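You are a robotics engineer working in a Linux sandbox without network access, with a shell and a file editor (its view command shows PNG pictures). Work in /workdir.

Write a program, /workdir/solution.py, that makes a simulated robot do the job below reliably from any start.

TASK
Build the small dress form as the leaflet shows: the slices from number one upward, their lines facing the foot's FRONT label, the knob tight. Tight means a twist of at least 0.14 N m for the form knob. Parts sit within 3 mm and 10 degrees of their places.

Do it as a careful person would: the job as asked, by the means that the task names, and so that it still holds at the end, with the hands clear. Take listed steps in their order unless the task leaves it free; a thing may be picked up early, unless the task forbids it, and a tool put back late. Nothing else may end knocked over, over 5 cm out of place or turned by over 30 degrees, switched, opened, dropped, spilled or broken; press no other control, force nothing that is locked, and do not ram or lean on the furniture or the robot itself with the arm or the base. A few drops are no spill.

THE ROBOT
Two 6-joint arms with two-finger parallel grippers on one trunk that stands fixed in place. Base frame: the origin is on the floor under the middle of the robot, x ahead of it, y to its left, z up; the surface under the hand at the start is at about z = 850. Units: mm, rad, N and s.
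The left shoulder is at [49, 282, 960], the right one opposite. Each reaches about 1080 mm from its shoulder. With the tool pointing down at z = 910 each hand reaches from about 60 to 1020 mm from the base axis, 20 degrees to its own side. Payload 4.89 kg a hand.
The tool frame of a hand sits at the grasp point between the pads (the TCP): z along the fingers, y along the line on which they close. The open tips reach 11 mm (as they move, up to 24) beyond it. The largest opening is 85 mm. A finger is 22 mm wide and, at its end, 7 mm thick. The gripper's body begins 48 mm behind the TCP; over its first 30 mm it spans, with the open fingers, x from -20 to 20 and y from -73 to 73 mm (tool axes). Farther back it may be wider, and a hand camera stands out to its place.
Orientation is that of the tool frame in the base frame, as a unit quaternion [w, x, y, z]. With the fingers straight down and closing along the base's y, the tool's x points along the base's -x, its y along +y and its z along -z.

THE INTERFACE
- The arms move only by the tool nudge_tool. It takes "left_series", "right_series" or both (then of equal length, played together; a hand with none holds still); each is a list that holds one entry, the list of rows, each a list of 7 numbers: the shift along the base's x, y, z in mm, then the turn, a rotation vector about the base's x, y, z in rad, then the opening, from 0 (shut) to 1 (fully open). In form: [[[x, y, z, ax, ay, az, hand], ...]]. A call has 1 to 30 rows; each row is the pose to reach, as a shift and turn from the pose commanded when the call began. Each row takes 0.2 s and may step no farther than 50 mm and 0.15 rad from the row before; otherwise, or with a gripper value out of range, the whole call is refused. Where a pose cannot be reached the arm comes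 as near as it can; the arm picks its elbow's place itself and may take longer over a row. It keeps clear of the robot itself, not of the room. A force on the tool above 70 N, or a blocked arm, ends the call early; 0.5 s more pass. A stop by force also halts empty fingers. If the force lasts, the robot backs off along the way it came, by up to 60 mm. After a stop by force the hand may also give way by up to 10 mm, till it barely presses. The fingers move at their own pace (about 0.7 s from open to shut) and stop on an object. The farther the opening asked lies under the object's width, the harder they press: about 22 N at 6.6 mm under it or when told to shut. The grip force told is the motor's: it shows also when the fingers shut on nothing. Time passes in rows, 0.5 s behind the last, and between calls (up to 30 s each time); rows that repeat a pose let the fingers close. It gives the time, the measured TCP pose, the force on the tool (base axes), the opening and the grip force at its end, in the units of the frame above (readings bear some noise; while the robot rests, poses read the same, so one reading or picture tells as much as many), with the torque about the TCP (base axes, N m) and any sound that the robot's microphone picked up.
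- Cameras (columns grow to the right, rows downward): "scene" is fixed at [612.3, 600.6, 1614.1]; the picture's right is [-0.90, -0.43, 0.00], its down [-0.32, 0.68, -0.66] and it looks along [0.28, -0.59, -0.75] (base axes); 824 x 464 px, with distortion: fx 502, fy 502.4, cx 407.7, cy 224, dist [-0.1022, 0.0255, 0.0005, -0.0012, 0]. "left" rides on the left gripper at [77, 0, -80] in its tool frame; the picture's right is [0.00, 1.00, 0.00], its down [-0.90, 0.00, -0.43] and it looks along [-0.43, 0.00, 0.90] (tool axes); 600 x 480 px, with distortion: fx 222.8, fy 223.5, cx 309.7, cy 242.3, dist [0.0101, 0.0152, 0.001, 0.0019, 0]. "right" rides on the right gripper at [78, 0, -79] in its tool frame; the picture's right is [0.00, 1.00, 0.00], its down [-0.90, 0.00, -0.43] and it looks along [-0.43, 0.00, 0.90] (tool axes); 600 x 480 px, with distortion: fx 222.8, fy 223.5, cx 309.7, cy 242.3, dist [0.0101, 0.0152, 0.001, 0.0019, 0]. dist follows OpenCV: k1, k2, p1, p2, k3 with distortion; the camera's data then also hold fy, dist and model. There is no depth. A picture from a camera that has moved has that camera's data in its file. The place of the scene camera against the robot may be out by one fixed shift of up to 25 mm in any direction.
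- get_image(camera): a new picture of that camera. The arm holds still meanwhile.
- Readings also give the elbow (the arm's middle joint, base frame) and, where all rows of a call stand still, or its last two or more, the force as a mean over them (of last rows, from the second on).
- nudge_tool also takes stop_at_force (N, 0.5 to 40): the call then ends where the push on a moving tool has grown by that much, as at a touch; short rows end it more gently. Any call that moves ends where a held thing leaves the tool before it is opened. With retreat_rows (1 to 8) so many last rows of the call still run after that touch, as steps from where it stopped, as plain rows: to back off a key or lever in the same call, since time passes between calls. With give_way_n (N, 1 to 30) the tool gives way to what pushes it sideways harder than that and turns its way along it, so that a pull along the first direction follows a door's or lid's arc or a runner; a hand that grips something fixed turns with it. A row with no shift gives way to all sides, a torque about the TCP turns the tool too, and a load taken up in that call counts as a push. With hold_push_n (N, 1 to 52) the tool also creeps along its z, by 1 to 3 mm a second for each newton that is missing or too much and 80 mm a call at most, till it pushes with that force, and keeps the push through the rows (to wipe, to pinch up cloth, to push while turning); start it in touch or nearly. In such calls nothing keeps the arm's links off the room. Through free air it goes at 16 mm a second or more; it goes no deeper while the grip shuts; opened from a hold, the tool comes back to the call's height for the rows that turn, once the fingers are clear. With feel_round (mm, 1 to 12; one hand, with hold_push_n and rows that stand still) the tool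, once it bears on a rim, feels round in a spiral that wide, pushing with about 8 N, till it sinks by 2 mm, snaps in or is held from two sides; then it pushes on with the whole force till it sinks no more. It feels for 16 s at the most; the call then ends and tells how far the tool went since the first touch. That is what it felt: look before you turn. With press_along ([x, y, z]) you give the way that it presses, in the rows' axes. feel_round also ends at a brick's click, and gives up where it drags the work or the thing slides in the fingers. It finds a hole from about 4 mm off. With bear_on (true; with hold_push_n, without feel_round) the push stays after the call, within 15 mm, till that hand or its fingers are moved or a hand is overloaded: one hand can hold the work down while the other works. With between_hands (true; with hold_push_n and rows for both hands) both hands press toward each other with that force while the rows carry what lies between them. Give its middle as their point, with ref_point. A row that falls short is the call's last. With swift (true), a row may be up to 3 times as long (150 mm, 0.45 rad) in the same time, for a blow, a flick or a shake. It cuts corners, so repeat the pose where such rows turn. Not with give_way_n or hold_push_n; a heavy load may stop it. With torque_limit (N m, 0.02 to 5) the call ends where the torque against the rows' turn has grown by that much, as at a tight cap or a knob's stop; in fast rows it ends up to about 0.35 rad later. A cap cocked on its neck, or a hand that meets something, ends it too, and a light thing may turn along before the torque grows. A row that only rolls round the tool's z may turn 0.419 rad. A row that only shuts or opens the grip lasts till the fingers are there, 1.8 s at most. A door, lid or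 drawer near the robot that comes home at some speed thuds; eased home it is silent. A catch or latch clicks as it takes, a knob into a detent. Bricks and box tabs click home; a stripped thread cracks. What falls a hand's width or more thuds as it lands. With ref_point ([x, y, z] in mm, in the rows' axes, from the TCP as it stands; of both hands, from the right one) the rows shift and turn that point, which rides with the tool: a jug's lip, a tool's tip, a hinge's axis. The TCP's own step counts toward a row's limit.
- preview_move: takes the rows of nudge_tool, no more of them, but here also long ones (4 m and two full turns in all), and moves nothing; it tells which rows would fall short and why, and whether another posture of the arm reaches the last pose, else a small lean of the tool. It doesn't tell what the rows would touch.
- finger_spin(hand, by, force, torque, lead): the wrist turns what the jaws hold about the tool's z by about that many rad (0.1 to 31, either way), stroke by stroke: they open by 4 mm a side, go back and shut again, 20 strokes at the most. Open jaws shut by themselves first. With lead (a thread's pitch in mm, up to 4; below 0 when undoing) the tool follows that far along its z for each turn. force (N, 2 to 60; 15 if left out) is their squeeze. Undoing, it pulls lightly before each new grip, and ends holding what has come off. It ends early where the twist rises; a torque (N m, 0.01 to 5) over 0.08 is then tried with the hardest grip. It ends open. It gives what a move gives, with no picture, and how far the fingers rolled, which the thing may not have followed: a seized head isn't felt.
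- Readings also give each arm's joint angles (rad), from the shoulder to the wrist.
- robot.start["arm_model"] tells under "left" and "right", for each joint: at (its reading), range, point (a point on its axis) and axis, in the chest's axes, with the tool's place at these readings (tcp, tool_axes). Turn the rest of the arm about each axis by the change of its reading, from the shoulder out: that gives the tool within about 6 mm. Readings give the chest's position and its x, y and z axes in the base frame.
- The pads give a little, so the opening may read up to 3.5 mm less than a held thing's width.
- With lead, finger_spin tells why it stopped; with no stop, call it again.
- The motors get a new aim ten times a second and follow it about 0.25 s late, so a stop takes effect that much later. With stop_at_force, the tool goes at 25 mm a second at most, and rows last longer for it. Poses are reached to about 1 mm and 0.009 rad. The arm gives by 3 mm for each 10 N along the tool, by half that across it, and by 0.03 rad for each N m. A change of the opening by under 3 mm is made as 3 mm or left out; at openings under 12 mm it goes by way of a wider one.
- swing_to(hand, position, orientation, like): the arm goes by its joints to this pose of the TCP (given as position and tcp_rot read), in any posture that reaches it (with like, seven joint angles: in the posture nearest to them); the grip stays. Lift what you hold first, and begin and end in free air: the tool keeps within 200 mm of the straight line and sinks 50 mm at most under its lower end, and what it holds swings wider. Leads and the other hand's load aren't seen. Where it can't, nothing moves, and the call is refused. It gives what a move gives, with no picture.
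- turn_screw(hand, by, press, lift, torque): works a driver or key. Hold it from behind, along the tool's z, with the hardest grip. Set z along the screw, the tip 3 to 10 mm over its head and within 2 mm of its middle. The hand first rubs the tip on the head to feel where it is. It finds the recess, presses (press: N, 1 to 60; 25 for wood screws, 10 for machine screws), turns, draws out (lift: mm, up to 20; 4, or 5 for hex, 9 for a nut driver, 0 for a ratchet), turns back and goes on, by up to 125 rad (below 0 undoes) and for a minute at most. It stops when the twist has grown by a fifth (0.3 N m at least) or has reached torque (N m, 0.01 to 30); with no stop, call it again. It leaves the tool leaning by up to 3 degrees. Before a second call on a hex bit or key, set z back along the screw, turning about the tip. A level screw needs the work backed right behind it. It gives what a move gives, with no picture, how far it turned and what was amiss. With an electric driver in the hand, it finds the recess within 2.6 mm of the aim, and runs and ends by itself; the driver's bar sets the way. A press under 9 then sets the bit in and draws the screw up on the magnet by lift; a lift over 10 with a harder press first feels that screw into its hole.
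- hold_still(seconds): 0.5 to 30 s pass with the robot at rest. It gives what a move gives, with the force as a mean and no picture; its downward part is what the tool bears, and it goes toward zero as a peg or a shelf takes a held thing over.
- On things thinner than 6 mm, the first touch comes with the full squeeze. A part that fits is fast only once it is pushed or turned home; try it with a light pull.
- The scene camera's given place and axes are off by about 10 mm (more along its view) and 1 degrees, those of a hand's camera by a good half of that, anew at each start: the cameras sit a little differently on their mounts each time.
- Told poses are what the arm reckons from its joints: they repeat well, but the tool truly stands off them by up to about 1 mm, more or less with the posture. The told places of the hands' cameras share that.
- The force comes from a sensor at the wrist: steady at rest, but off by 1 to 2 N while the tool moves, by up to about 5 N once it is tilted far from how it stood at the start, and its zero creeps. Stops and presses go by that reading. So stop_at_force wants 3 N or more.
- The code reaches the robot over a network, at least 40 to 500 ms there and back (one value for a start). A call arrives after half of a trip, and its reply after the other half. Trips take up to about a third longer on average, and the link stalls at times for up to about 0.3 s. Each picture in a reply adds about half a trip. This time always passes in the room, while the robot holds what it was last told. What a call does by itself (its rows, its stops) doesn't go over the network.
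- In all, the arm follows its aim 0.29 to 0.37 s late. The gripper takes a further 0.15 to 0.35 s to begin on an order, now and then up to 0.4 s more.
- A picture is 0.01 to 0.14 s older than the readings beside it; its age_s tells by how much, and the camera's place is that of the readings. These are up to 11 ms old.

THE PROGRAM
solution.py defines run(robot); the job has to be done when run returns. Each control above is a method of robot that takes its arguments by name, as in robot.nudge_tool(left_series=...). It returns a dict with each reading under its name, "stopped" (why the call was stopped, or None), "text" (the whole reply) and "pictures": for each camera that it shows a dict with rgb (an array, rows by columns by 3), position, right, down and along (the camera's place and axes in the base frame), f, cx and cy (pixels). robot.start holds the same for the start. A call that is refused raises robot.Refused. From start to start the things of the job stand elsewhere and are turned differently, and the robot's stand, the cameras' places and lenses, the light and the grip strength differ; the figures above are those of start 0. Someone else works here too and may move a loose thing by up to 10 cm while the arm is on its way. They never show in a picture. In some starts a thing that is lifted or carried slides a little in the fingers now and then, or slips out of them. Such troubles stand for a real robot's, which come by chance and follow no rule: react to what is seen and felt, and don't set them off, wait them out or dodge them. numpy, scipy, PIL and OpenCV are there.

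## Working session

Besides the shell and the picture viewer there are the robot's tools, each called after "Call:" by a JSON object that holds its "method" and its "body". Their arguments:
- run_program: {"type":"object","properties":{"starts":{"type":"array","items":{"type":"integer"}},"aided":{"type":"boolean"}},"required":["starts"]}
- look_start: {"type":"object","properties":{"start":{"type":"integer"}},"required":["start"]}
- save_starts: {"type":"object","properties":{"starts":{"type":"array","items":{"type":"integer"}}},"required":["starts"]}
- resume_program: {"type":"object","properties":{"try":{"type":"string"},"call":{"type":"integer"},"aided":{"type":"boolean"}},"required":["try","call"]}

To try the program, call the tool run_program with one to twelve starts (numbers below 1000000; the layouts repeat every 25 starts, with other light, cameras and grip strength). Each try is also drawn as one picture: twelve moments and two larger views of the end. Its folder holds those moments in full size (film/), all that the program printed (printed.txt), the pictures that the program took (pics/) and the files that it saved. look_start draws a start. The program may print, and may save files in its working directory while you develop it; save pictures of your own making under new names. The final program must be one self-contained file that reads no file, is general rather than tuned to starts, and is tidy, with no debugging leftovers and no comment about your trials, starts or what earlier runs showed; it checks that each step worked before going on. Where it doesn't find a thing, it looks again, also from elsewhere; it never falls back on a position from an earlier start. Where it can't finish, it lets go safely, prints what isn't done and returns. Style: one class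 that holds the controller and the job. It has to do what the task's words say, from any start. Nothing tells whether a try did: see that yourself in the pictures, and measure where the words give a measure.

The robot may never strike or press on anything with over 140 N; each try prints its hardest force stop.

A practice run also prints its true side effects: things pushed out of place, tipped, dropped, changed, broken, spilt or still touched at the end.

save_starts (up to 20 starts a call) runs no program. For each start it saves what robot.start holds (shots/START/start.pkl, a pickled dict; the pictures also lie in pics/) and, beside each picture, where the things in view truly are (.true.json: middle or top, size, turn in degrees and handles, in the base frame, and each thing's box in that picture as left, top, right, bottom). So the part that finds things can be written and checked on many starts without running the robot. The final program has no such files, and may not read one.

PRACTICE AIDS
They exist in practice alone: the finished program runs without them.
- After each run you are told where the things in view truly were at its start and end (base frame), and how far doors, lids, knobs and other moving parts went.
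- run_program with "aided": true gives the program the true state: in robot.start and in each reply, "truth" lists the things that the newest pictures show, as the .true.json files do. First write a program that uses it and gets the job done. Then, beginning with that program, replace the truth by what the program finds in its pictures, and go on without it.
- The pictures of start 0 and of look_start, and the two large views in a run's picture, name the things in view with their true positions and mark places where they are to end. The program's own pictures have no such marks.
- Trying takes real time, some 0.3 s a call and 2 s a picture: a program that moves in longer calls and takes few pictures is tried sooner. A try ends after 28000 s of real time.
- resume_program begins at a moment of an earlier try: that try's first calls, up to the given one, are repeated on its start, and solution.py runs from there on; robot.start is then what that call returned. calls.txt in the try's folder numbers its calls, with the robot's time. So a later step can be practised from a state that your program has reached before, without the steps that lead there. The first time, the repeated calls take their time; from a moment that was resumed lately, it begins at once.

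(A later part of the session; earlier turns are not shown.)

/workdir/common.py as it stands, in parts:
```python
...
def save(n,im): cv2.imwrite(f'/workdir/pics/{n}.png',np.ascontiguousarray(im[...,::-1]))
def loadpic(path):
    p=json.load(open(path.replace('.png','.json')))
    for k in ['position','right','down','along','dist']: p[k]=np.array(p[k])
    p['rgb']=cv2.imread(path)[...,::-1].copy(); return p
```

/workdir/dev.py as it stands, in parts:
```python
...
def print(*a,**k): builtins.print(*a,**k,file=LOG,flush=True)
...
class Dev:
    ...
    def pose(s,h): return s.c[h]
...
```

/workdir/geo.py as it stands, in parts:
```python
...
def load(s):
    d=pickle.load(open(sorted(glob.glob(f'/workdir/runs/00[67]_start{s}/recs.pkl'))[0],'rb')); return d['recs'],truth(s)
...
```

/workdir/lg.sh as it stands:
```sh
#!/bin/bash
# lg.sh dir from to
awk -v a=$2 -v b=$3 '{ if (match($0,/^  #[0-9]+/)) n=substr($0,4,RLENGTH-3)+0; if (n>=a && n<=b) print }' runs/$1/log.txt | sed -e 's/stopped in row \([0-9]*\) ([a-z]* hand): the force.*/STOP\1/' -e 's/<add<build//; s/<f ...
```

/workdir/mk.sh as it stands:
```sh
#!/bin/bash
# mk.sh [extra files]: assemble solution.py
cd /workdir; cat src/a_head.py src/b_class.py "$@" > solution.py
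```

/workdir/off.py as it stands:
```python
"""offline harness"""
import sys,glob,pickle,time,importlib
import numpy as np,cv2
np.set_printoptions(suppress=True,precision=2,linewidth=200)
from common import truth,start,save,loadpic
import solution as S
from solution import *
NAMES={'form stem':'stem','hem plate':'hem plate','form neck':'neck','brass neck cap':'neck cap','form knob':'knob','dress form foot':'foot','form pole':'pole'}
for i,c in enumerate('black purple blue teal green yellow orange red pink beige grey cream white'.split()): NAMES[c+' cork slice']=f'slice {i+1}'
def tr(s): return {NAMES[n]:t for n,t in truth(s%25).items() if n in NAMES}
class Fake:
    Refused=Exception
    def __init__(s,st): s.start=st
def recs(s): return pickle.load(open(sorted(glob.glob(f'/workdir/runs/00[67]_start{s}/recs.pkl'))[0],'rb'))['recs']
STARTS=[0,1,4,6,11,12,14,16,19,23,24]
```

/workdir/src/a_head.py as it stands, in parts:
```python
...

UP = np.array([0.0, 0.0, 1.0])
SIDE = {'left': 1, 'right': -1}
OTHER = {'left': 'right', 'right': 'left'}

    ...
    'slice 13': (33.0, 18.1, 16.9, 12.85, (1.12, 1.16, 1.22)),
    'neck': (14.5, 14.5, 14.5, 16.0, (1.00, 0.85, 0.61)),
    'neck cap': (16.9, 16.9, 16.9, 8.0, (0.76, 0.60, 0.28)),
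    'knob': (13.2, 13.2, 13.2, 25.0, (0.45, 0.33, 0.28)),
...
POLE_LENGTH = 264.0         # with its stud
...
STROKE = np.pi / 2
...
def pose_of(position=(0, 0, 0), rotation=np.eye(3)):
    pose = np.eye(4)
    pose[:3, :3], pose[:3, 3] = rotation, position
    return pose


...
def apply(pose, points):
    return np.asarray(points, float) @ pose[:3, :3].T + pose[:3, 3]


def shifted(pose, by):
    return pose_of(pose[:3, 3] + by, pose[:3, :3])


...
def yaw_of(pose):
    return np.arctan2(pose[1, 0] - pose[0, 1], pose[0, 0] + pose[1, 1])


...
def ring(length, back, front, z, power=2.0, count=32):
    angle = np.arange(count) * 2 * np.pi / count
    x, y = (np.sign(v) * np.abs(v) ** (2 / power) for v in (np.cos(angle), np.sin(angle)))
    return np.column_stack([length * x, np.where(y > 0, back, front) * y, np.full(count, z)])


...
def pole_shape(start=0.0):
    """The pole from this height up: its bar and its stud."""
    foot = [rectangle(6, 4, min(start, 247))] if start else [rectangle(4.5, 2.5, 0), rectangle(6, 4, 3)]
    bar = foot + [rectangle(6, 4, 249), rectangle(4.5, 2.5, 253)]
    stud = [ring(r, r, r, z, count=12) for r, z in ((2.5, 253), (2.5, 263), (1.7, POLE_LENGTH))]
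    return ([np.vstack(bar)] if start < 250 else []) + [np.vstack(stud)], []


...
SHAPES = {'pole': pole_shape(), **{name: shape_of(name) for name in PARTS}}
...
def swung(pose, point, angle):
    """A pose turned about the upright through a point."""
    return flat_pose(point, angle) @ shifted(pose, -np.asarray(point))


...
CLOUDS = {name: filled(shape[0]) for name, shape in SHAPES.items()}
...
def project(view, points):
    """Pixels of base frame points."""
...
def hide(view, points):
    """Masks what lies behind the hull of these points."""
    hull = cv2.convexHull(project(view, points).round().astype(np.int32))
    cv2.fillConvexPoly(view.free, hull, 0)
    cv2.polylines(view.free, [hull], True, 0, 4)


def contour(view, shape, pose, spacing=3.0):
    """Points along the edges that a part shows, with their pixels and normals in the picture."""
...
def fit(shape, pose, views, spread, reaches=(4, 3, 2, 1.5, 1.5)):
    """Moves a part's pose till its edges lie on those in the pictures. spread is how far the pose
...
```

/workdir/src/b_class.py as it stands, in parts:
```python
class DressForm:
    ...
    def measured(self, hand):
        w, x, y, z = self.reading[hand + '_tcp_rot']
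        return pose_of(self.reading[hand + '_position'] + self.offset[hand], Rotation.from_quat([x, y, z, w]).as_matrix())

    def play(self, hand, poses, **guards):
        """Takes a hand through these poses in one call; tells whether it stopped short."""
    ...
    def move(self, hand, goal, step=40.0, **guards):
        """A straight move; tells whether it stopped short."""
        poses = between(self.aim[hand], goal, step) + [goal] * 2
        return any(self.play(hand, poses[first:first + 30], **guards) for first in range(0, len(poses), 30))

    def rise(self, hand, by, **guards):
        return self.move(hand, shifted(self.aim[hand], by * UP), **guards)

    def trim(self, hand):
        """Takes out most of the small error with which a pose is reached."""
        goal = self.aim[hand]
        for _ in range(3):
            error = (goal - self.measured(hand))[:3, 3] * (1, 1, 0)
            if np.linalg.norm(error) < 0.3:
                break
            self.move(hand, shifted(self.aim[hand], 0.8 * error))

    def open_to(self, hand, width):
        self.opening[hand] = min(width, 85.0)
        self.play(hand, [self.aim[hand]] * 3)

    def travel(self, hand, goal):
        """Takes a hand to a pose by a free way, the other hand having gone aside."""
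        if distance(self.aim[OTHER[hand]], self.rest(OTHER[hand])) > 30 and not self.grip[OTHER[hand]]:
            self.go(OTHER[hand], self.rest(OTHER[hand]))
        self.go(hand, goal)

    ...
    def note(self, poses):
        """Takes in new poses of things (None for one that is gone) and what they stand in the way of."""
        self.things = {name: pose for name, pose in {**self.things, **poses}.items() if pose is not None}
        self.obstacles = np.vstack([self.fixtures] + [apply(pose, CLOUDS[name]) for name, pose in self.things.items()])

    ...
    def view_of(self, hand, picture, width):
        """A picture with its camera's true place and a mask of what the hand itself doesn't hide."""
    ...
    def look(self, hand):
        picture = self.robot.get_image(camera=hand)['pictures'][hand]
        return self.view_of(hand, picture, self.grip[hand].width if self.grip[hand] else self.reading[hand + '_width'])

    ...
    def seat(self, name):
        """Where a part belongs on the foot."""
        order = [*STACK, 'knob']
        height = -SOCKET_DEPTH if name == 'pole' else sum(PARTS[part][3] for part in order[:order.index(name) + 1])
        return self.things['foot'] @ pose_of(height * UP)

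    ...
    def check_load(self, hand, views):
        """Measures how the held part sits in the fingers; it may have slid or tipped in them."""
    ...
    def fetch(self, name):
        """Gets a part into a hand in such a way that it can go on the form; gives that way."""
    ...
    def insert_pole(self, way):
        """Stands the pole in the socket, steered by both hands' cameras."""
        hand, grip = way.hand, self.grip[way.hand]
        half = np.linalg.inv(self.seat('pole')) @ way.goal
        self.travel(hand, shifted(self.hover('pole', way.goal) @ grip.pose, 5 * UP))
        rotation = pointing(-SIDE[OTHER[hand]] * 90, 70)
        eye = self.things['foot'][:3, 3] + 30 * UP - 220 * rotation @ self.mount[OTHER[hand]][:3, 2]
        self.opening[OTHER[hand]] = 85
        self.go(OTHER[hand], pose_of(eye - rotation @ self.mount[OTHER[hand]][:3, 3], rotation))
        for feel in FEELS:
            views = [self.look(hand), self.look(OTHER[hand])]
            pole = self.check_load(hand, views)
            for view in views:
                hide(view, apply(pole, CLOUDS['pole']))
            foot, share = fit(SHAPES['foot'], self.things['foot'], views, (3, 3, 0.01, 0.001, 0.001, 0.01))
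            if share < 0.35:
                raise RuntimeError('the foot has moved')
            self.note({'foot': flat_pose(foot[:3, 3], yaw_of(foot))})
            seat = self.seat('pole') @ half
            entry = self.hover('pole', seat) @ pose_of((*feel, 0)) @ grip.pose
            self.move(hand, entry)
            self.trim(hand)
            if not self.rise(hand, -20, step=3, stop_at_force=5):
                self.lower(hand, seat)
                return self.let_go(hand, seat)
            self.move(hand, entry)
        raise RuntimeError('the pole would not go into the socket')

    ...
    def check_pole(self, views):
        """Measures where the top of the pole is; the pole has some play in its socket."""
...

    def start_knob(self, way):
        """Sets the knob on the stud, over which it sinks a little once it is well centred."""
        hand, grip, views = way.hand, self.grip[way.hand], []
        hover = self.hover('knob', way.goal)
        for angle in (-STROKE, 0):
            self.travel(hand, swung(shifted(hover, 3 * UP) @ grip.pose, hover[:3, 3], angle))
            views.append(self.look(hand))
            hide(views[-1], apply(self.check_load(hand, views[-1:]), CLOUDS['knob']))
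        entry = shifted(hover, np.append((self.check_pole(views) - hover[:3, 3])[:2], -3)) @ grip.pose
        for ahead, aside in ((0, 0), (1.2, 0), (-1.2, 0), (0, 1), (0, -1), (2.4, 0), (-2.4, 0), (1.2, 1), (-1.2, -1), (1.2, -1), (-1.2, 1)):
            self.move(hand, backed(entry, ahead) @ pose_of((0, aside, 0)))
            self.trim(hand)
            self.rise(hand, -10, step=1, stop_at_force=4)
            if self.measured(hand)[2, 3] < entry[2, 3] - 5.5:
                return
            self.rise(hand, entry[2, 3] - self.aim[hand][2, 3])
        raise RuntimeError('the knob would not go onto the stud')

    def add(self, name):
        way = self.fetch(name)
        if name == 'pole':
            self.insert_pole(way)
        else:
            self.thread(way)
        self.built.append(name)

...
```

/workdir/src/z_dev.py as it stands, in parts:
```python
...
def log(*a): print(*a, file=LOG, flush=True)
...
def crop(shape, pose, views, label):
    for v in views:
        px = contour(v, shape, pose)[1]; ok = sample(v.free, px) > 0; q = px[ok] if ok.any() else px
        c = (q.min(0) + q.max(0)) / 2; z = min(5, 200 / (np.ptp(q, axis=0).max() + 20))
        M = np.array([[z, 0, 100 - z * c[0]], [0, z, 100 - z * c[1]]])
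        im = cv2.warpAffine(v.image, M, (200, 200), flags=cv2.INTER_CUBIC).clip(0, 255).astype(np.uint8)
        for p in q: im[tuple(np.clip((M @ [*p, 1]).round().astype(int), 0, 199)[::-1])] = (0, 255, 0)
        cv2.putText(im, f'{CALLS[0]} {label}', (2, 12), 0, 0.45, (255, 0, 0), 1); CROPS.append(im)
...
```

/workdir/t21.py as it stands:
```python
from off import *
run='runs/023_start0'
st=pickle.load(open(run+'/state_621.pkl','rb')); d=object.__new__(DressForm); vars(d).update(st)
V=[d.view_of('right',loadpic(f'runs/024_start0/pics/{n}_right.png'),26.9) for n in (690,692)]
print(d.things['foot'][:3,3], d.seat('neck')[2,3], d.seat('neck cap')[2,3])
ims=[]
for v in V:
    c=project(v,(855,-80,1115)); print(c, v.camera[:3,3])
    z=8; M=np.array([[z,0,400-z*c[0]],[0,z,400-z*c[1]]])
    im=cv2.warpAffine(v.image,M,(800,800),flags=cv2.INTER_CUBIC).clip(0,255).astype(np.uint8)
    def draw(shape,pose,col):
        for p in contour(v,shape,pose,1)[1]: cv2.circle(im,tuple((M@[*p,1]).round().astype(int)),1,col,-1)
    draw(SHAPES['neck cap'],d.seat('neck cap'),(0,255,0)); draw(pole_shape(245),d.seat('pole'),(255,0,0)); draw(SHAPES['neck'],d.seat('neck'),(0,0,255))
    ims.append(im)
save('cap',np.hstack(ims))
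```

```bash
cd /workdir && python3 - <<'E'
import re
a=open('src/a_head.py').read()
a=a.replace("'neck cap': (16.9, 16.9, 16.9, 8.0,","'neck cap': (16.6, 16.6, 16.6, 10.0,")
a=a.replace("((2.5, 253), (2.5, 263), (1.7, POLE_LENGTH))","((3, 253), (3, 263), (2, POLE_LENGTH))")
a=a.replace("'neck': (14.5, 14.5, 14.5, 16.0,","'neck': (14.3, 14.3, 14.3, 16.3,")
open('src/a_head.py','w').write(a)
b=open('src/b_class.py').read()
i=b.index("    def trim(self, hand):"); j=b.index("    def open_to(")
b=b[:i]+b[j:]
b=b.replace("            self.move(hand, entry)\n            self.trim(hand)\n","            self.move(hand, entry)\n")
i=b.index("    def start_knob(self, way):"); j=b.index("    def add(self, name):")
b=b[:i]+'''    def start_knob(self, way):
        """Sets the knob on the stud, over which it sinks a little once it is well centred."""
        hand, grip, hover = way.hand, self.grip[way.hand], self.hover('knob', way.goal)
        for _ in range(3):
            views = []
            for angle in (-STROKE, 0):
                self.travel(hand, swung(shifted(hover, 3 * UP) @ grip.pose, hover[:3, 3], angle))
                views.append(self.look(hand))
                hide(views[-1], apply(self.check_load(hand, views[-1:]), CLOUDS['knob']))
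            top, error = self.check_pole(views), np.zeros(3)
            spots = top + np.array(sorted(product(np.arange(-3, 3.1, 0.5), np.arange(-3, 3.1, 0.5), [0]), key=np.linalg.norm))
            for _ in range(12):
                self.move(hand, shifted(hover, (spots[0] - error - hover[:3, 3]) * LEVELLY - 3 * UP) @ grip.pose)
                self.rise(hand, -10, step=1, stop_at_force=4)
                knob = self.measured(hand) @ np.linalg.inv(grip.pose)
                if knob[2, 3] < hover[2, 3] - 8.5:
                    return knob
                error += 0.5 * (knob[:3, 3] - spots[0])
                spots = spots[np.linalg.norm((spots - knob[:3, 3]) * LEVELLY, axis=1) > 0.9]
                self.rise(hand, 3)
        raise RuntimeError('the knob would not go onto the stud')

'''+b[j:]
open('src/b_class.py','w').write(b)
a=open('src/a_head.py').read()
a=a.replace("UP = np.array([0.0, 0.0, 1.0])\n","UP = np.array([0.0, 0.0, 1.0])\nLEVELLY = np.array([1.0, 1.0, 0.0])     # keeps the level part of a shift\n")
open('src/a_head.py','w').write(a)
E
cat > src/x1.py <<'E'
def dump(job): pickle.dump({k: v for k, v in vars(job).items() if k not in ('robot', 'reading', 'obstacles')}, open(f'state_{CALLS[0]}.pkl', 'wb'))
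def main(job):
    job.note({k:job.seat(k) for k in job.built[1:]})
    way=job.fetch('knob'); h=way.hand
    knob=job.start_knob(way); grip=job.grip[h]; job.grip[h]=None
    axis=job.things['foot'][:3,3]
    log('knob',knob[:3,3],'tcp in knob',grip.pose[:3,3])
    start=job.aim[h]
    def tz():
        T=np.array(job.reading[h+'_ft_torque']); R=job.measured(h)[:3,:3]; return np.round(np.r_[T@R,T[2]],2).tolist()
    def see():
        v=job.look(h); g=pose_of((*axis[:2],knob[2,3])); p,sh=fit(SHAPES['knob'],g,[v],(.2,.2,3,.004,.004,.01),(6,4,3,2,1.5)); crop(SHAPES['knob'],p,[v],'knob'); log('   KNOB',p[:3,3],round(sh,2)); return p
    hits=0
    for k in range(32):
        job.opening[h]=0; job.kstart=start; job.knob=knob
        if k>15: dump(job)
        poses=[start]+[swung(start,axis,-a) for a in np.linspace(0,STROKE,28)[1:]]
        short=job.play(h,poses+poses[-1:]*2,torque_limit=0.15); a=tz()
        end=job.aim[h]; job.open_to(h,40); b=tz()
        log('   STROKE',k,short,a,b)
        if k%4==0 or short or k>20: knob=see()
        if short and abs(a[2]-b[2])>0.09: break
        start=shifted(start,-0.25*UP)
        if k==0: start=shifted(start,np.append((axis-knob[:3,3])[:2],0))
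        ang=yaw_of(start@np.linalg.inv(end))
        job.play(h,[swung(start,axis,-a) for a in np.linspace(ang,0,13)]+[start])
    job.kstart=start; job.knob=see()
    dump(job)
E
./mk.sh && sed -i 's/^ims=\[\]/ims=[]; d.note({k:d.seat(k) for k in d.built[1:]}); print(d.check_pole(V))/' t21.py && python3 t21.py && ./mk.sh src/z_dev.py src/state.py src/x1.py
```

```text
[854.85 -79.79 893.  ] 1106.347581445837 1116.347581445837
[ 854.19  -79.53 1125.  ]
[322.72 213.97] [ 741.28  -51.09 1184.12]
[323.3  215.63] [ 826.61 -194.51 1182.81]
```

Call:
{"method": "resume_program", "body": {"try": "023_start0", "call": 621}}

```text
start 0: the program ran to its end; ended at 1793 s after 134 calls; force stops 0; side effects: none; picture: runs/025_start0/film.png
truly, at the start (base frame, mm): form pole middle [729.0, -86.0, 875.0], turned 0.0 degrees; form stem middle [1005.0, 30.0, 860.0], turned -168.0 degrees; hem plate middle [692.0, 99.0, 864.0], turned -180.0 degrees; black cork slice middle [821.0, -338.0, 865.0], turned -90.0 degrees; purple cork slice middle [911.0, 178.0, 865.0], turned -90.0 degrees; blue cork slice middle [822.0, -454.0, 865.0], turned -90.0 degrees; teal cork slice middle [908.0, 277.0, 865.0], turned 22.0 degrees; green cork slice middle [819.0, -222.0, 865.0], turned -90.0 degrees; yellow cork slice middle [713.0, 182.0, 865.0], turned 175.0 degrees; orange cork slice middle [730.0, -454.0, 865.0], turned -90.0 degrees; red cork slice middle [730.0, 294.0, 865.0], turned -90.0 degrees; pink cork slice middle [903.0, -454.0, 865.0], turned -90.0 degrees; beige cork slice middle [817.0, 178.0, 865.0], turned -90.0 degrees; grey cork slice middle [733.0, -321.0, 865.0], turned -76.0 degrees; cream cork slice middle [821.0, 294.0, 865.0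], turned -90.0 degrees; white cork slice middle [908.0, -338.0, 865.0], turned -90.0 degrees
truly, at the end (base frame, mm): form pole middle [855.0, -80.0, 1001.0], turned 88.0 degrees; form stem middle [855.0, -80.0, 903.0], turned 89.0 degrees; hem plate middle [855.0, -80.0, 918.0], turned 89.0 degrees; black cork slice middle [856.0, -80.0, 929.0], turned -91.0 degrees; purple cork slice middle [858.0, -80.0, 942.0], turned -91.0 degrees; blue cork slice middle [857.0, -80.0, 955.0], turned -91.0 degrees; teal cork slice middle [855.0, -80.0, 968.0], turned -92.0 degrees; green cork slice middle [854.0, -80.0, 981.0], turned -91.0 degrees; yellow cork slice middle [853.0, -79.0, 994.0], turned -92.0 degrees; orange cork slice middle [853.0, -79.0, 1007.0], turned -92.0 degrees; red cork slice middle [853.0, -79.0, 1019.0], turned -92.0 degrees; pink cork slice middle [850.0, -79.0, 1032.0], turned -92.0 degrees; beige cork slice middle [852.0, -79.0, 1045.0], turned -92.0 degrees; grey cork slice middle [855.0, -80.0, 1058.0], turned -92.0 degrees; cream cork slice middle [856.0, -79.0, 1071.0], turned -92.0 degrees; white cork slice middle [856.0, -79.0, 1084.0], turned -92.0 degrees
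calls 755 real 1525 built 18
```

```bash
cd /workdir && ./lg.sh 025_start0 630 660 T | cut -c1-170; grep -E "STROKE|KNOB" runs/025_start0/log.txt; ./lg.sh 025_start0 735 760 T
```

```text
 #630 1386s go<start_knob r [ 846.7 -77.2 1169.6] F [-0.7 1.4 -1.1] T [-0.2, -0.14, -0.12] w 26.9 
 load 0.85 [ 855.1 -80. 1167.3] moved [ 0.1 -0. 0.3] turn [-0. -0. 0.]
 #632 1390s go<start_knob r [ 852.4 -88.9 1168.6] F [-2.2 -0.1 -1. ] T [0.09, -0.19, -0.21] w 26.9 
 load 0.79 [ 855.1 -80. 1166.6] moved [0. 0.1 0.2] turn [ 0. -0. 0.]
 top 0.77 [ 854.1 -79.7 1125. ] off [-0.7 0.1]
 #634 1392s start_knob<main<run r [ 852.5 -88.8 1163.2] F [-2. -0.1 -0.7] T [0.05, -0.19, -0.21] w 26.9 
 #635 1394s rise<start_knob<main r [ 852.1 -88.9 1160.1] F [-2.1 -0.4 0.7] T [0.05, -0.18, -0.21] w 26.9 STOP7
 #636 1396s rise<start_knob<main r [ 852. -88.8 1163.1] F [-2. -0.4 -0.3] T [0.04, -0.14, -0.18] w 26.9 
 #637 1397s start_knob<main<run r [ 850.8 -87.7 1162.6] F [-2.1 -0.1 -0.4] T [0.1, -0.19, -0.23] w 26.9 
 #638 1399s rise<start_knob<main r [ 850.6 -88. 1160.1] F [-1.5 0. 1.3] T [-0.02, -0.12, -0.17] w 26.9 STOP7
 #639 1400s rise<start_knob<main r [ 850.7 -87.8 1163. ] F [-1.6 -0.5 -0.6] T [0.11, -0.09, -0.13] w 26.9 
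 #640 1402s start_knob<main<run r [ 852.5 -87. 1163.3] F [-1.5 -0. -0.6] T [-0.01, -0.13, -0.18] w 26.9 
 #641 1405s rise<start_knob<main r [ 852.4 -86.8 1155.3] F [-1.8 -0.3 2.8] T [0.16, -0.11, -0.15] w 26.9 
knob [ 854.7 -77.9 1153.4] tcp in knob [-9.3 -0. 1.9]
 #642 1412s main<run<<module> r [ 847.2 -76.4 1154.8] F [-0.6 0.7 3. ] T [-0.16, -0.16, -0.05] w 26.9 
 #643 1414s open_to<main<run r [ 847.2 -76.5 1154.8] F [-0.8 1.1 -0.9] T [-0.14, -0.16, -0.08] w 39.9 
 STROKE 0 False [0.11, -0.2, -0.03, -0.05] [0.12, -0.19, 0.0, -0.08]
 KNOB [ 854.8 -80.1 1153.7] 0.82
 #645 1418s main<run<<module> r [ 852.6 -86.5 1152.4] F [-2.2 -0.4 -0.7] T [0.1, -0.2, -0.22] w 39.9 
 #646 1426s main<run<<module> r [ 848.1 -76.5 1152.4] F [-0.8 1. -0.8] T [-0.22, -0.19, -0.1] w 26.9 
 #647 1428s open_to<main<run r [ 848.2 -76.5 1152.4] F [-1. 1.3 -1.1] T [-0.2, -0.21, -0.12] w 39.9 
 STROKE 1 False [0.18, -0.25, -0.03, -0.1] [0.18, -0.26, 0.01, -0.12]
 #648 1432s main<run<<module> r [ 852.4 -86.6 1152.5] F [-1.8 0. -1. ] T [0.09, -0.17, -0.18] w 39.9 
 #649 1439s main<run<<module> r [ 848.2 -76.6 1152.1] F [-0.5 1.2 -1. ] T [-0.22, -0.19, -0.12] w 26.9 
 #650 1441s open_to<main<run r [ 848.2 -76.6 1152. ] F [-0.7 1.4 -1.3] T [-0.22, -0.2, -0.12] w 39.9 
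 STROKE 2 False [0.19, -0.25, -0.01, -0.12] [0.19, -0.26, -0.01, -0.12]
 #651 1445s main<run<<module> r [ 852.4 -87.4 1152.3] F [-1.9 -0.5 -1.1] T [0.15, -0.17, -0.17] w 39.9 
 #652 1452s main<run<<module> r [ 848.2 -76.6 1152. ] F [-0.8 1. -0.7] T [-0.17, -0.19, -0.09] w 26.9 
 #653 1454s open_to<main<run r [ 848.2 -76.6 1151.9] F [-1. 1.2 -1. ] T [-0.14, -0.17, -0.08] w 39.9 
 STROKE 3 False [0.14, -0.23, -0.0, -0.09] [0.12, -0.2, 0.01, -0.08]
 #654 1457s main<run<<module> r [ 852.4 -87. 1152.3] F [-2.3 -0.2 -1.1] T [0.12, -0.2, -0.22] w 39.9 
 #655 1466s main<run<<module> r [ 847.9 -76.7 1152.1] F [-0.9 0.9 -0.7] T [-0.18, -0.18, -0.09] w 26.9 
 #656 1467s open_to<main<run r [ 847.9 -76.8 1152.1] F [-1. 1.2 -0.9] T [-0.2, -0.19, -0.12] w 39.9 
 STROKE 4 False [0.15, -0.23, -0.01, -0.09] [0.18, -0.24, 0.0, -0.12]
 KNOB [ 854.9 -79.9 1153. ] 0.82
 #658 1471s main<run<<module> r [ 852.2 -86.6 1152. ] F [-2.4 -0.3 -0.4] T [0.07, -0.21, -0.22] w 39.9 
 #659 1479s main<run<<module> r [ 847.9 -76.5 1151.6] F [-1. 1.2 -0.9] T [-0.21, -0.25, -0.1] w 26.9 
 #660 1481s open_to<main<run r [ 847.9 -76.6 1151.5] F [-1.1 1.5 -1.1] T [-0.17, -0.2, -0.1] w 39.9 
 STROKE 5 False [0.16, -0.3, -0.01, -0.1] [0.14, -0.24, 0.01, -0.1]
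   STROKE 0 False [0.11, -0.2, -0.03, -0.05] [0.12, -0.19, 0.0, -0.08]
   KNOB [ 854.8  -80.1 1153.7] 0.82
   STROKE 1 False [0.18, -0.25, -0.03, -0.1] [0.18, -0.26, 0.01, -0.12]
   STROKE 2 False [0.19, -0.25, -0.01, -0.12] [0.19, -0.26, -0.01, -0.12]
   STROKE 3 False [0.14, -0.23, -0.0, -0.09] [0.12, -0.2, 0.01, -0.08]
   STROKE 4 False [0.15, -0.23, -0.01, -0.09] [0.18, -0.24, 0.0, -0.12]
   KNOB [ 854.9  -79.9 1153. ] 0.82
   STROKE 5 False [0.16, -0.3, -0.01, -0.1] [0.14, -0.24, 0.01, -0.1]
   STROKE 6 False [0.17, -0.28, -0.02, -0.1] [0.18, -0.22, 0.0, -0.12]
   STROKE 7 False [0.08, -0.19, -0.03, -0.03] [0.1, -0.17, 0.0, -0.07]
   STROKE 8 False [0.12, -0.19, -0.03, -0.06] [0.1, -0.18, 0.01, -0.07]
   KNOB [ 854.9  -79.7 1151.8] 0.81
   STROKE 9 False [0.14, -0.13, -0.02, -0.08] [0.13, -0.12, 0.01, -0.09]
   STROKE 10 False [0.16, -0.21, -0.02, -0.09] [0.16, -0.16, 0.0, -0.11]
   STROKE 11 False [0.11, -0.23, -0.03, -0.05] [0.06, -0.22, 0.0, -0.04]
   STROKE 12 False [0.15, -0.24, -0.03, -0.07] [0.14, -0.19, -0.0, -0.09]
   KNOB [ 854.9  -79.8 1151. ] 0.84
   STROKE 13 False [0.12, -0.21, -0.01, -0.07] [0.09, -0.17, 0.01, -0.07]
   STROKE 14 False [0.24, -0.26, -0.02, -0.15] [0.29, -0.23, 0.01, -0.2]
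   STROKE 15 False [0.12, -0.11, -0.02, -0.07] [0.13, -0.17, 0.01, -0.09]
   STROKE 16 False [0.12, -0.22, -0.05, -0.04] [0.08, -0.15, -0.01, -0.05]
   KNOB [ 855.   -79.6 1149.6] 0.85
   STROKE 17 False [0.13, -0.23, -0.01, -0.08] [0.16, -0.23, 0.02, -0.12]
   STROKE 18 False [0.16, -0.21, -0.02, -0.09] [0.25, -0.17, 0.0, -0.17]
   STROKE 19 False [0.14, -0.2, -0.02, -0.08] [0.17, -0.21, 0.01, -0.12]
   STROKE 20 False [0.18, -0.16, -0.02, -0.11] [0.19, -0.22, 0.01, -0.13]
   KNOB [ 855.   -79.6 1148.5] 0.79
   STROKE 21 False [0.14, -0.26, -0.03, -0.07] [0.23, -0.22, 0.01, -0.16]
   KNOB [ 854.9  -79.7 1148.1] 0.74
   STROKE 22 False [0.19, -0.29, -0.03, -0.1] [0.17, -0.27, 0.0, -0.11]
   KNOB [ 854.9  -79.7 1147.8] 0.76
   STROKE 23 False [0.17, -0.16, -0.05, -0.07] [0.22, -0.18, 0.0, -0.15]
   KNOB [ 854.9  -79.7 1147.8] 0.81
   STROKE 24 True [0.12, -0.16, 0.03, -0.1] [0.21, -0.19, 0.07, -0.19]
   KNOB [ 854.8  -79.7 1147.7] 0.66
   STROKE 25 True [0.27, -0.14, 0.06, -0.22] [0.26, -0.12, 0.07, -0.22]
   KNOB [ 854.8  -79.7 1147.9] 0.72
   STROKE 26 True [0.3, -0.18, 0.07, -0.25] [0.16, -0.16, 0.07, -0.16]
   KNOB [ 854.7  -79.7 1147.9] 0.69
   STROKE 27 True [0.19, -0.18, 0.06, -0.17] [0.17, -0.15, 0.07, -0.16]
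   KNOB [ 854.9  -79.8 1148.1] 0.71
   STROKE 28 True [0.11, -0.1, 0.02, -0.09] [0.17, -0.17, 0.07, -0.17]
   KNOB [ 854.7  -79.7 1148. ] 0.76
   STROKE 29 True [0.23, -0.13, 0.07, -0.2] [0.2, -0.13, 0.07, -0.19]
   KNOB [ 854.7  -79.7 1148. ] 0.67
   STROKE 30 True [0.24, -0.11, 0.06, -0.2] [0.23, -0.2, 0.07, -0.21]
   KNOB [ 854.8  -79.7 1148.1] 0.67
   STROKE 31 True [0.17, -0.02, 0.06, -0.16] [0.22, -0.06, 0.07, -0.2]
   KNOB [ 854.8  -79.7 1148.2] 0.65
   KNOB [ 854.8  -79.7 1147.9] 0.75
 #735 1756s main<run<<module> r [ 850.8 -86.6 1146.1] F [-1.8 -0.9 -0.7] T [0.13, -0.17, -0.17] w 26.9 stopped in row 5 (right hand): the torque grew by the amount asked; the commanded pose is now the
 #736 1758s open_to<main<run r [ 850.7 -86.3 1146.1] F [-1.8 -0.4 -0.9] T [0.11, -0.13, -0.16] w 39.9 
 STROKE 27 True [0.19, -0.18, 0.06, -0.17] [0.17, -0.15, 0.07, -0.16]
 KNOB [ 854.9 -79.8 1148.1] 0.71
 #738 1762s main<run<<module> r [ 852.3 -87. 1146.4] F [-1.8 -0.6 -0.8] T [0.12, -0.15, -0.19] w 39.9 
 #739 1764s main<run<<module> r [ 850.5 -86.8 1146.6] F [-1.3 -0.1 -0.7] T [0.05, -0.11, -0.09] w 26.5 stopped in row 6 (right hand): the torque grew by the amount asked; the commanded pose is now the
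 #740 1766s open_to<main<run r [ 850.5 -86.8 1146.6] F [-1.7 -0.3 -1.3] T [0.11, -0.15, -0.17] w 39.9 
 STROKE 28 True [0.11, -0.1, 0.02, -0.09] [0.17, -0.17, 0.07, -0.17]
 KNOB [ 854.7 -79.7 1148. ] 0.76
 #742 1770s main<run<<module> r [ 852.1 -87.5 1145.4] F [-2. -0.4 -0.7] T [0.1, -0.17, -0.2] w 39.9 
 #743 1772s main<run<<module> r [ 852. -87.5 1145.4] F [-1.9 -0.3 -0.9] T [0.08, -0.16, -0.2] w 26.9 stopped in row 4 (right hand): the torque grew by the amount asked; the commanded pose is now the m
 #744 1774s open_to<main<run r [ 852.1 -87.3 1145.4] F [-1.8 -0.5 -0.7] T [0.09, -0.14, -0.19] w 39.9 
 STROKE 29 True [0.23, -0.13, 0.07, -0.2] [0.2, -0.13, 0.07, -0.19]
 KNOB [ 854.7 -79.7 1148. ] 0.67
 #746 1778s main<run<<module> r [ 852.2 -87.4 1145.4] F [-2. -0.5 -1. ] T [0.14, -0.17, -0.2] w 39.9 
 #747 1780s main<run<<module> r [ 851.4 -86.9 1145.6] F [-1.9 -0.1 -0.6] T [0.05, -0.17, -0.2] w 26.9 stopped in row 5 (right hand): the torque grew by the amount asked; the commanded pose is now the 
 #748 1781s open_to<main<run r [ 851.5 -86.7 1145.6] F [-2.3 -0.3 -0.9] T [0.14, -0.19, -0.21] w 39.9 
 STROKE 30 True [0.24, -0.11, 0.06, -0.2] [0.23, -0.2, 0.07, -0.21]
 KNOB [ 854.8 -79.7 1148.1] 0.67
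 #750 1785s main<run<<module> r [ 851.8 -86.9 1144.7] F [-2.3 -0.7 -0.7] T [0.14, -0.19, -0.21] w 39.9 
 #751 1787s main<run<<module> r [ 851. -86.8 1144.9] F [-1.5 -0.1 0.2] T [-0.01, -0.09, -0.16] w 26.9 stopped in row 5 (right hand): the torque grew by the amount asked; the commanded pose is now the 
 #752 1789s open_to<main<run r [ 851.1 -86.7 1144.9] F [-1.7 0.1 -0.5] T [0.02, -0.13, -0.2] w 39.9 
 STROKE 31 True [0.17, -0.02, 0.06, -0.16] [0.22, -0.06, 0.07, -0.2]
 KNOB [ 854.8 -79.7 1148.2] 0.65
 #754 1793s main<run<<module> r [ 852.1 -87.4 1145. ] F [-2.2 -0.4 -1.3] T [0.15, -0.2, -0.21] w 39.9 
 KNOB [ 854.8 -79.7 1147.9] 0.75
```

View /workdir/runs/025_start0/fits.png

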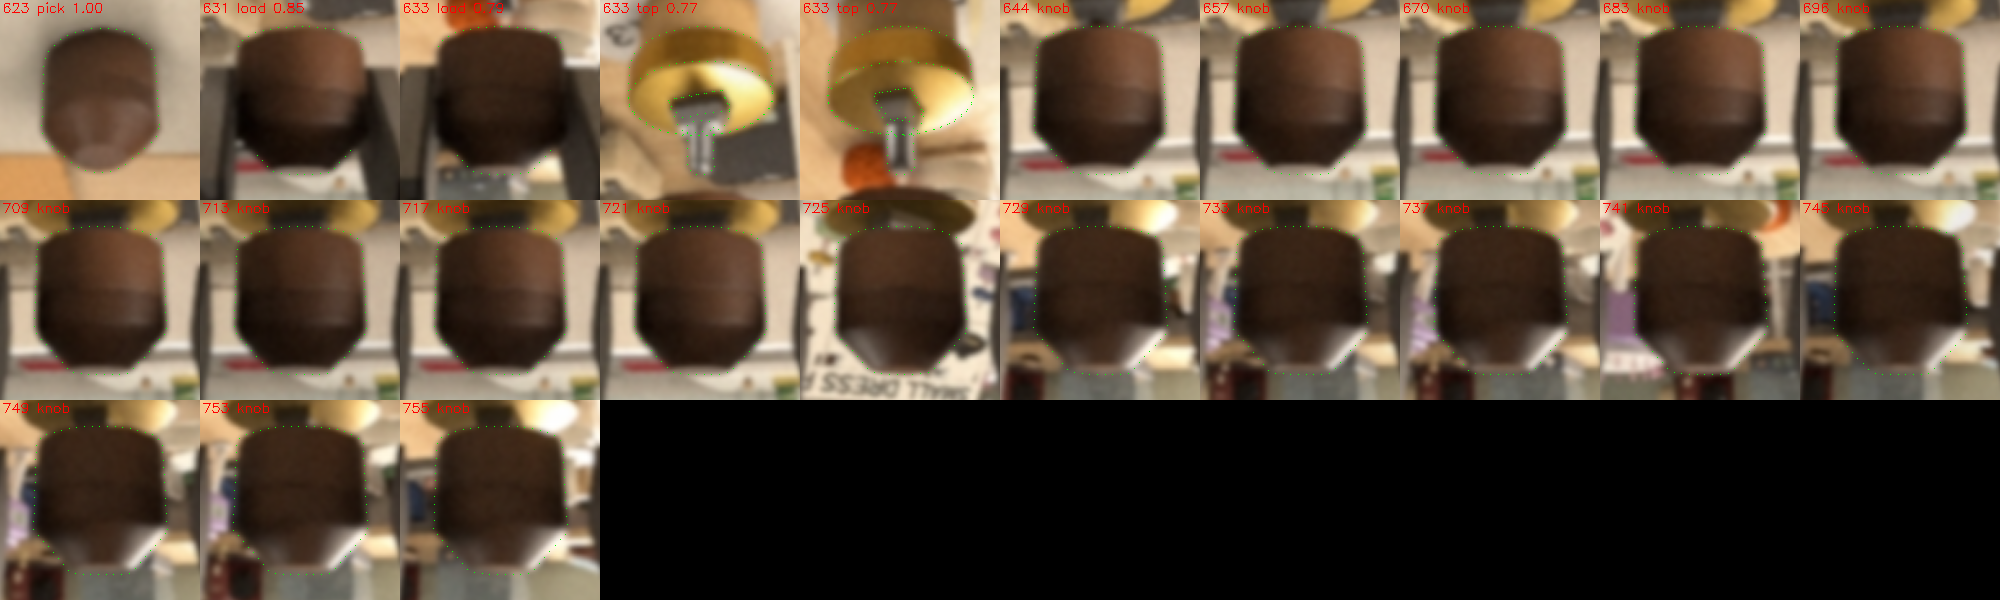

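```bash
cd /workdir && ls runs/025_start0/pics | grep png | tr '\n' ' '; cat > t23.py <<'E'
from off import *
run='runs/025_start0'
st=pickle.load(open(run+'/state_755.pkl','rb')); d=object.__new__(DressForm); vars(d).update(st)
F=sorted(glob.glob(run+'/pics/*.png'))
V=[d.view_of('right',loadpic(f),40) for f in F[-11:]]
V=[V[i] for i in (0,1,2,3,7)]
for v in V: print(v.camera[:3,3])
def knob(r,h,ci,cd,cb):
    R=lambda *lv: np.vstack([ring(r-i,r-i,r-i,-z) for i,z in lv])
    return [R((ci,0),(0,cd),(0,h-cb),(cb,h))],[]
res=[]
for r,h,ci,cd,cb in product((13.0,13.3,13.6),(22,23,24,25),(6,7,8),(6,7,8),(0.1,1)):
    p,s=fit(knob(r,h,ci,cd,cb),pose_of((855,-80,1122.5+h)),V,(.5,.5,2,.003,.003,.001),(2,1.5,1.5,1))
    res.append((round(float(s),2),r,h,ci,cd,cb,p[:3,3]))
res.sort(key=lambda r:-r[0])
for r in res[:12]: print(r)
ims=[]
for v in V[1:4]:
    c=project(v,(855,-80,1132)); z=6; M=np.array([[z,0,300-z*c[0]],[0,z,300-z*c[1]]])
    im=cv2.warpAffine(v.image,M,(600,600),flags=cv2.INTER_CUBIC); im=(255*(im.clip(0,255)/255)**.6).astype(np.uint8)
    for p in contour(v,knob(*res[0][1:6]),pose_of(res[0][6]),1.5)[1]: cv2.circle(im,tuple((M@[*p,1]).round().astype(int)),1,(0,255,0),-1)
    ims.append(im)
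save('a',np.hstack(ims))
E
./mk.sh; OMP_NUM_THREADS=1 python3 t23.py
```

```text
682_right.png 690_right.png 692_right.png 703_right.png 717_right.png 731_right.png 744_right.png 758_right.png 771_right.png 776_right.png 780_right.png 784_right.png 788_right.png 792_right.png 796_right.png 800_right.png 804_right.png 808_right.png 813_right.png 817_right.png 819_right.png [ 743.24  -50.35 1162.66]
[ 742.9   -49.66 1162.66]
[ 765.24 -152.88 1162.65]
[ 821.68 -190.9  1160.77]
[ 823.91 -191.59 1159.63]
(0.84, 13.0, 25, 7, 7, 1, array([ 854.81,  -79.61, 1147.57]))
(0.82, 13.0, 25, 6, 7, 1, array([ 854.87,  -79.59, 1147.39]))
(0.82, 13.0, 25, 7, 7, 0.1, array([ 854.83,  -79.59, 1147.74]))
(0.81, 13.0, 25, 8, 7, 0.1, array([ 854.83,  -79.61, 1147.94]))
(0.8, 13.0, 24, 6, 6, 1, array([ 854.84,  -79.61, 1146.55]))
(0.8, 13.0, 25, 7, 6, 1, array([ 854.87,  -79.6 , 1147.44]))
(0.8, 13.0, 25, 7, 8, 1, array([ 854.86,  -79.64, 1147.61]))
(0.79, 13.0, 25, 6, 6, 1, array([ 854.9 ,  -79.58, 1147.35]))
(0.79, 13.0, 25, 7, 8, 0.1, array([ 854.86,  -79.6 , 1147.89]))
(0.79, 13.3, 25, 7, 7, 1, array([ 854.83,  -79.62, 1147.53]))
(0.79, 13.3, 25, 7, 8, 1, array([ 854.91,  -79.65, 1147.65]))
(0.78, 13.0, 24, 6, 7, 0.1, array([ 854.86,  -79.63, 1147.04]))
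```

View /workdir/pics/a.png

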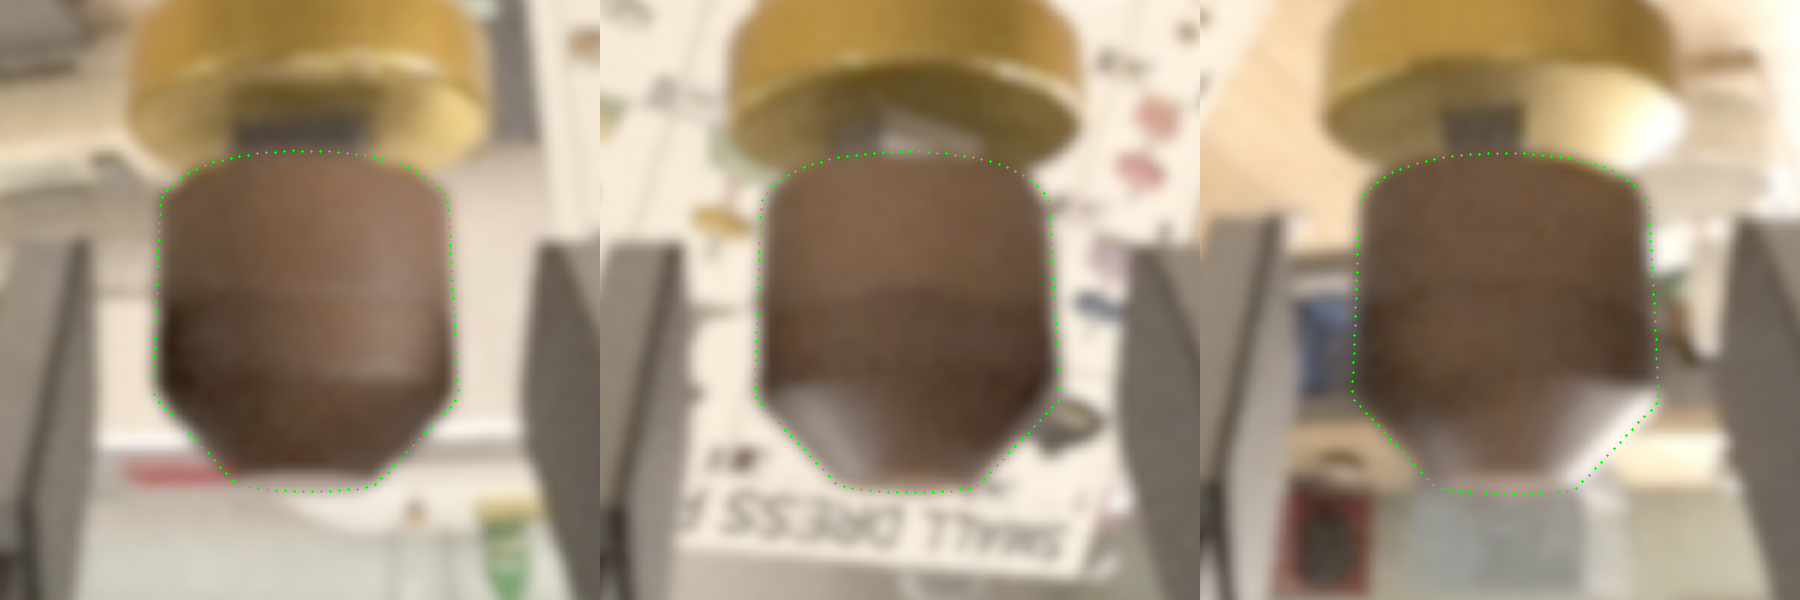

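View /workdir/runs/025_start0/film.png

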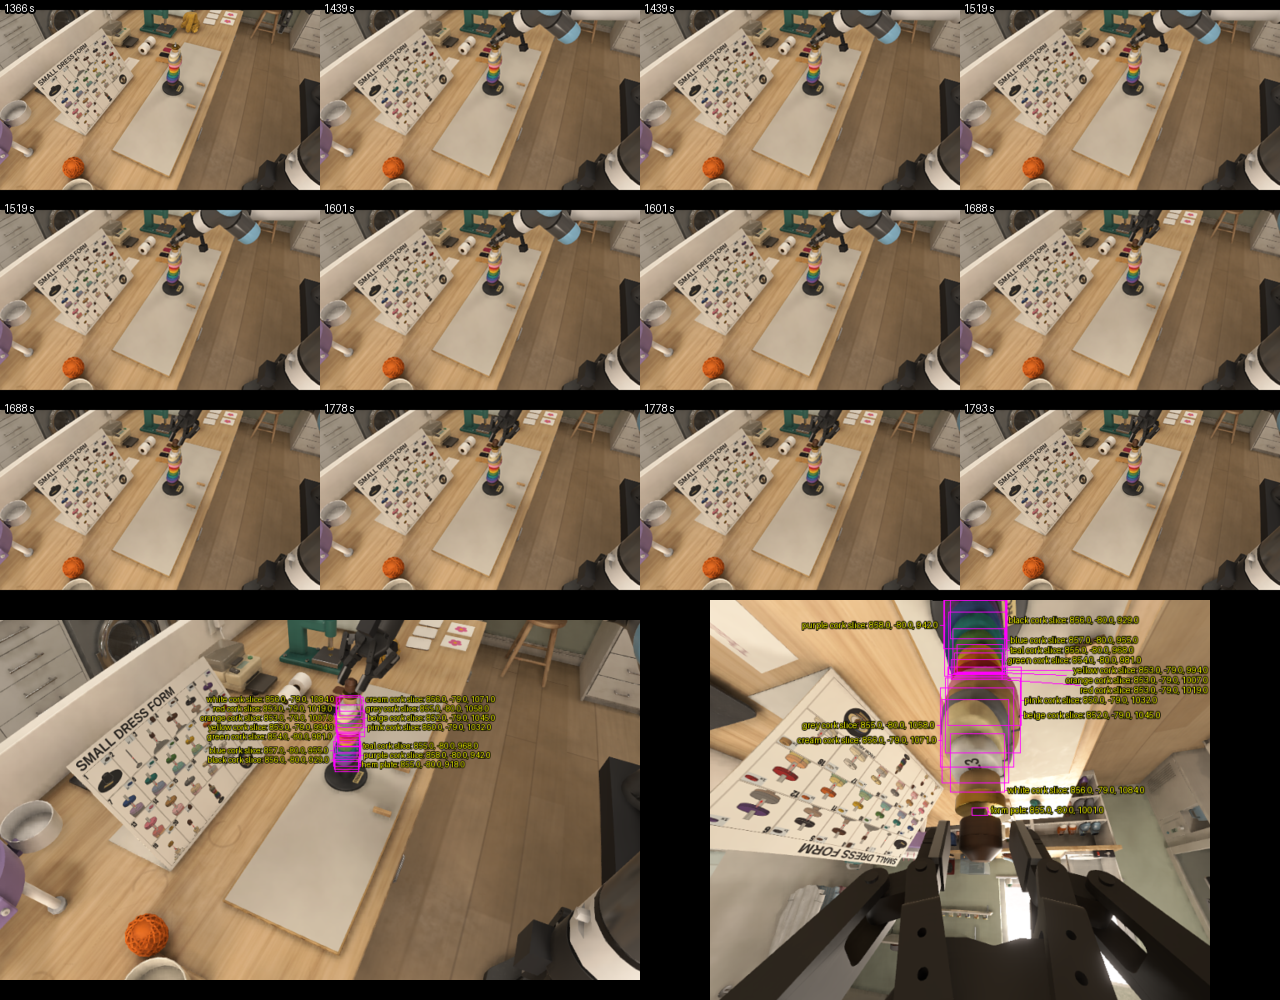

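```bash
cd /workdir && python3 -c "
import json
j=json.load(open('shots/0/pics/000_scene.true.json')); print(j.keys()); print({k:v for k,v in j.items() if k!='things'}); print([t['name'] for t in j['things']])
"; ls -la pics | head -80; ls start0 start0/pics
```

```text
dict_keys(['time_s', 'things'])
{'time_s': 0.0}
['form pole', 'form stem', 'hem plate', 'black cork slice', 'purple cork slice', 'blue cork slice', 'teal cork slice', 'green cork slice', 'yellow cork slice', 'orange cork slice', 'red cork slice', 'pink cork slice', 'beige cork slice', 'grey cork slice', 'cream cork slice', 'white cork slice']
total 4300
drwxr-xr-x 2 agent agent    4096 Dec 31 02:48 .
drwxr-xr-x 8 agent agent    4096 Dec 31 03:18 ..
-rw-r--r-- 1 agent agent  891988 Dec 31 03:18 a.png
-rw-r--r-- 1 agent agent 2566771 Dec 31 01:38 b.png
-rw-r--r-- 1 agent agent  931198 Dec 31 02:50 cap.png
start0:
pics

start0/pics:
000_left.json
000_left.png
000_right.json
000_right.png
000_scene.json
000_scene.png
```

View /workdir/start0/pics/000_scene.png

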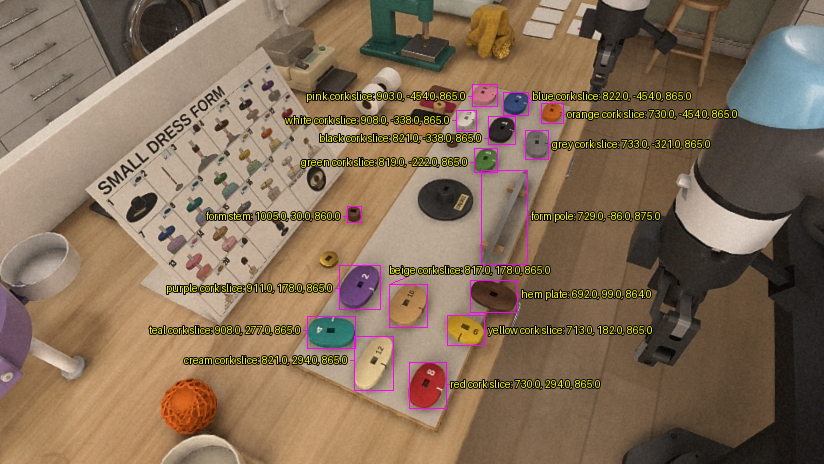

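```bash
cd /workdir && ls runs/002_start1/pics runs/004_start1/pics runs/005_start1/pics runs/006_start1/pics | grep -v json | tr '\n' ' '; cat mont.py
```

```text
runs/002_start1/pics: 000_left.png 000_right.png 000_scene.png  runs/004_start1/pics: 000_left.png 000_right.png 000_scene.png 003_left.png 006_left.png 008_left.png 010_left.png 013_left.png 015_left.png 018_left.png 023_right.png 025_right.png 028_right.png  runs/005_start1/pics: 000_left.png 000_right.png 000_scene.png 003_right.png 006_right.png 008_right.png 012_right.png 014_right.png 016_right.png 019_right.png 022_right.png 025_right.png 030_right.png 032_right.png 033_scene.png 035_right.png 037_right.png 044_right.png 045_scene.png 047_right.png 048_scene.png 050_right.png 053_right.png  runs/006_start1/pics: 000_left.png 000_right.png 000_scene.png 003_left.png 006_left.png 008_left.png 011_left.png 013_left.png 015_left.png 018_left.png 020_left.png 023_left.png 027_right.png 029_right.png 032_right.png 034_right.png 036_right.png 039_right.png 041_right.png 044_right.png 046_right.png import sys,glob,cv2,numpy as np
d=sys.argv[1]; pat=sys.argv[2]; a=int(sys.argv[3]); b=int(sys.argv[4]); cols=int(sys.argv[5]) if len(sys.argv)>5 else 3
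f=[x for x in sorted(glob.glob(d+'/pics/*.png')) if any(p in x for p in pat.split(',')) and '/000_' not in x][a:b]
ims=[]
for x in f:
    im=cv2.imread(x); im=cv2.resize(im,(600,int(600*im.shape[0]/im.shape[1]))); c=np.zeros((480,600,3),np.uint8); c[:im.shape[0]]=im
    cv2.putText(c,x.split('/')[-1][:-4],(5,20),0,0.6,(0,0,255),2); ims.append(c)
ims+=[ims[0]*0]*(-len(ims)%cols)
cv2.imwrite('/workdir/pics/a.png',np.vstack([np.hstack(ims[i:i+cols]) for i in range(0,len(ims),cols)]))
```

```bash
cd /workdir && python3 mont.py runs/004_start1 left,right 0 9 3 && python3 -c "
import cv2
im=cv2.imread('pics/a.png'); cv2.imwrite('pics/a.png',cv2.resize(im,None,fx=.6,fy=.6,interpolation=cv2.INTER_AREA))"
```

```text
(no output)
```

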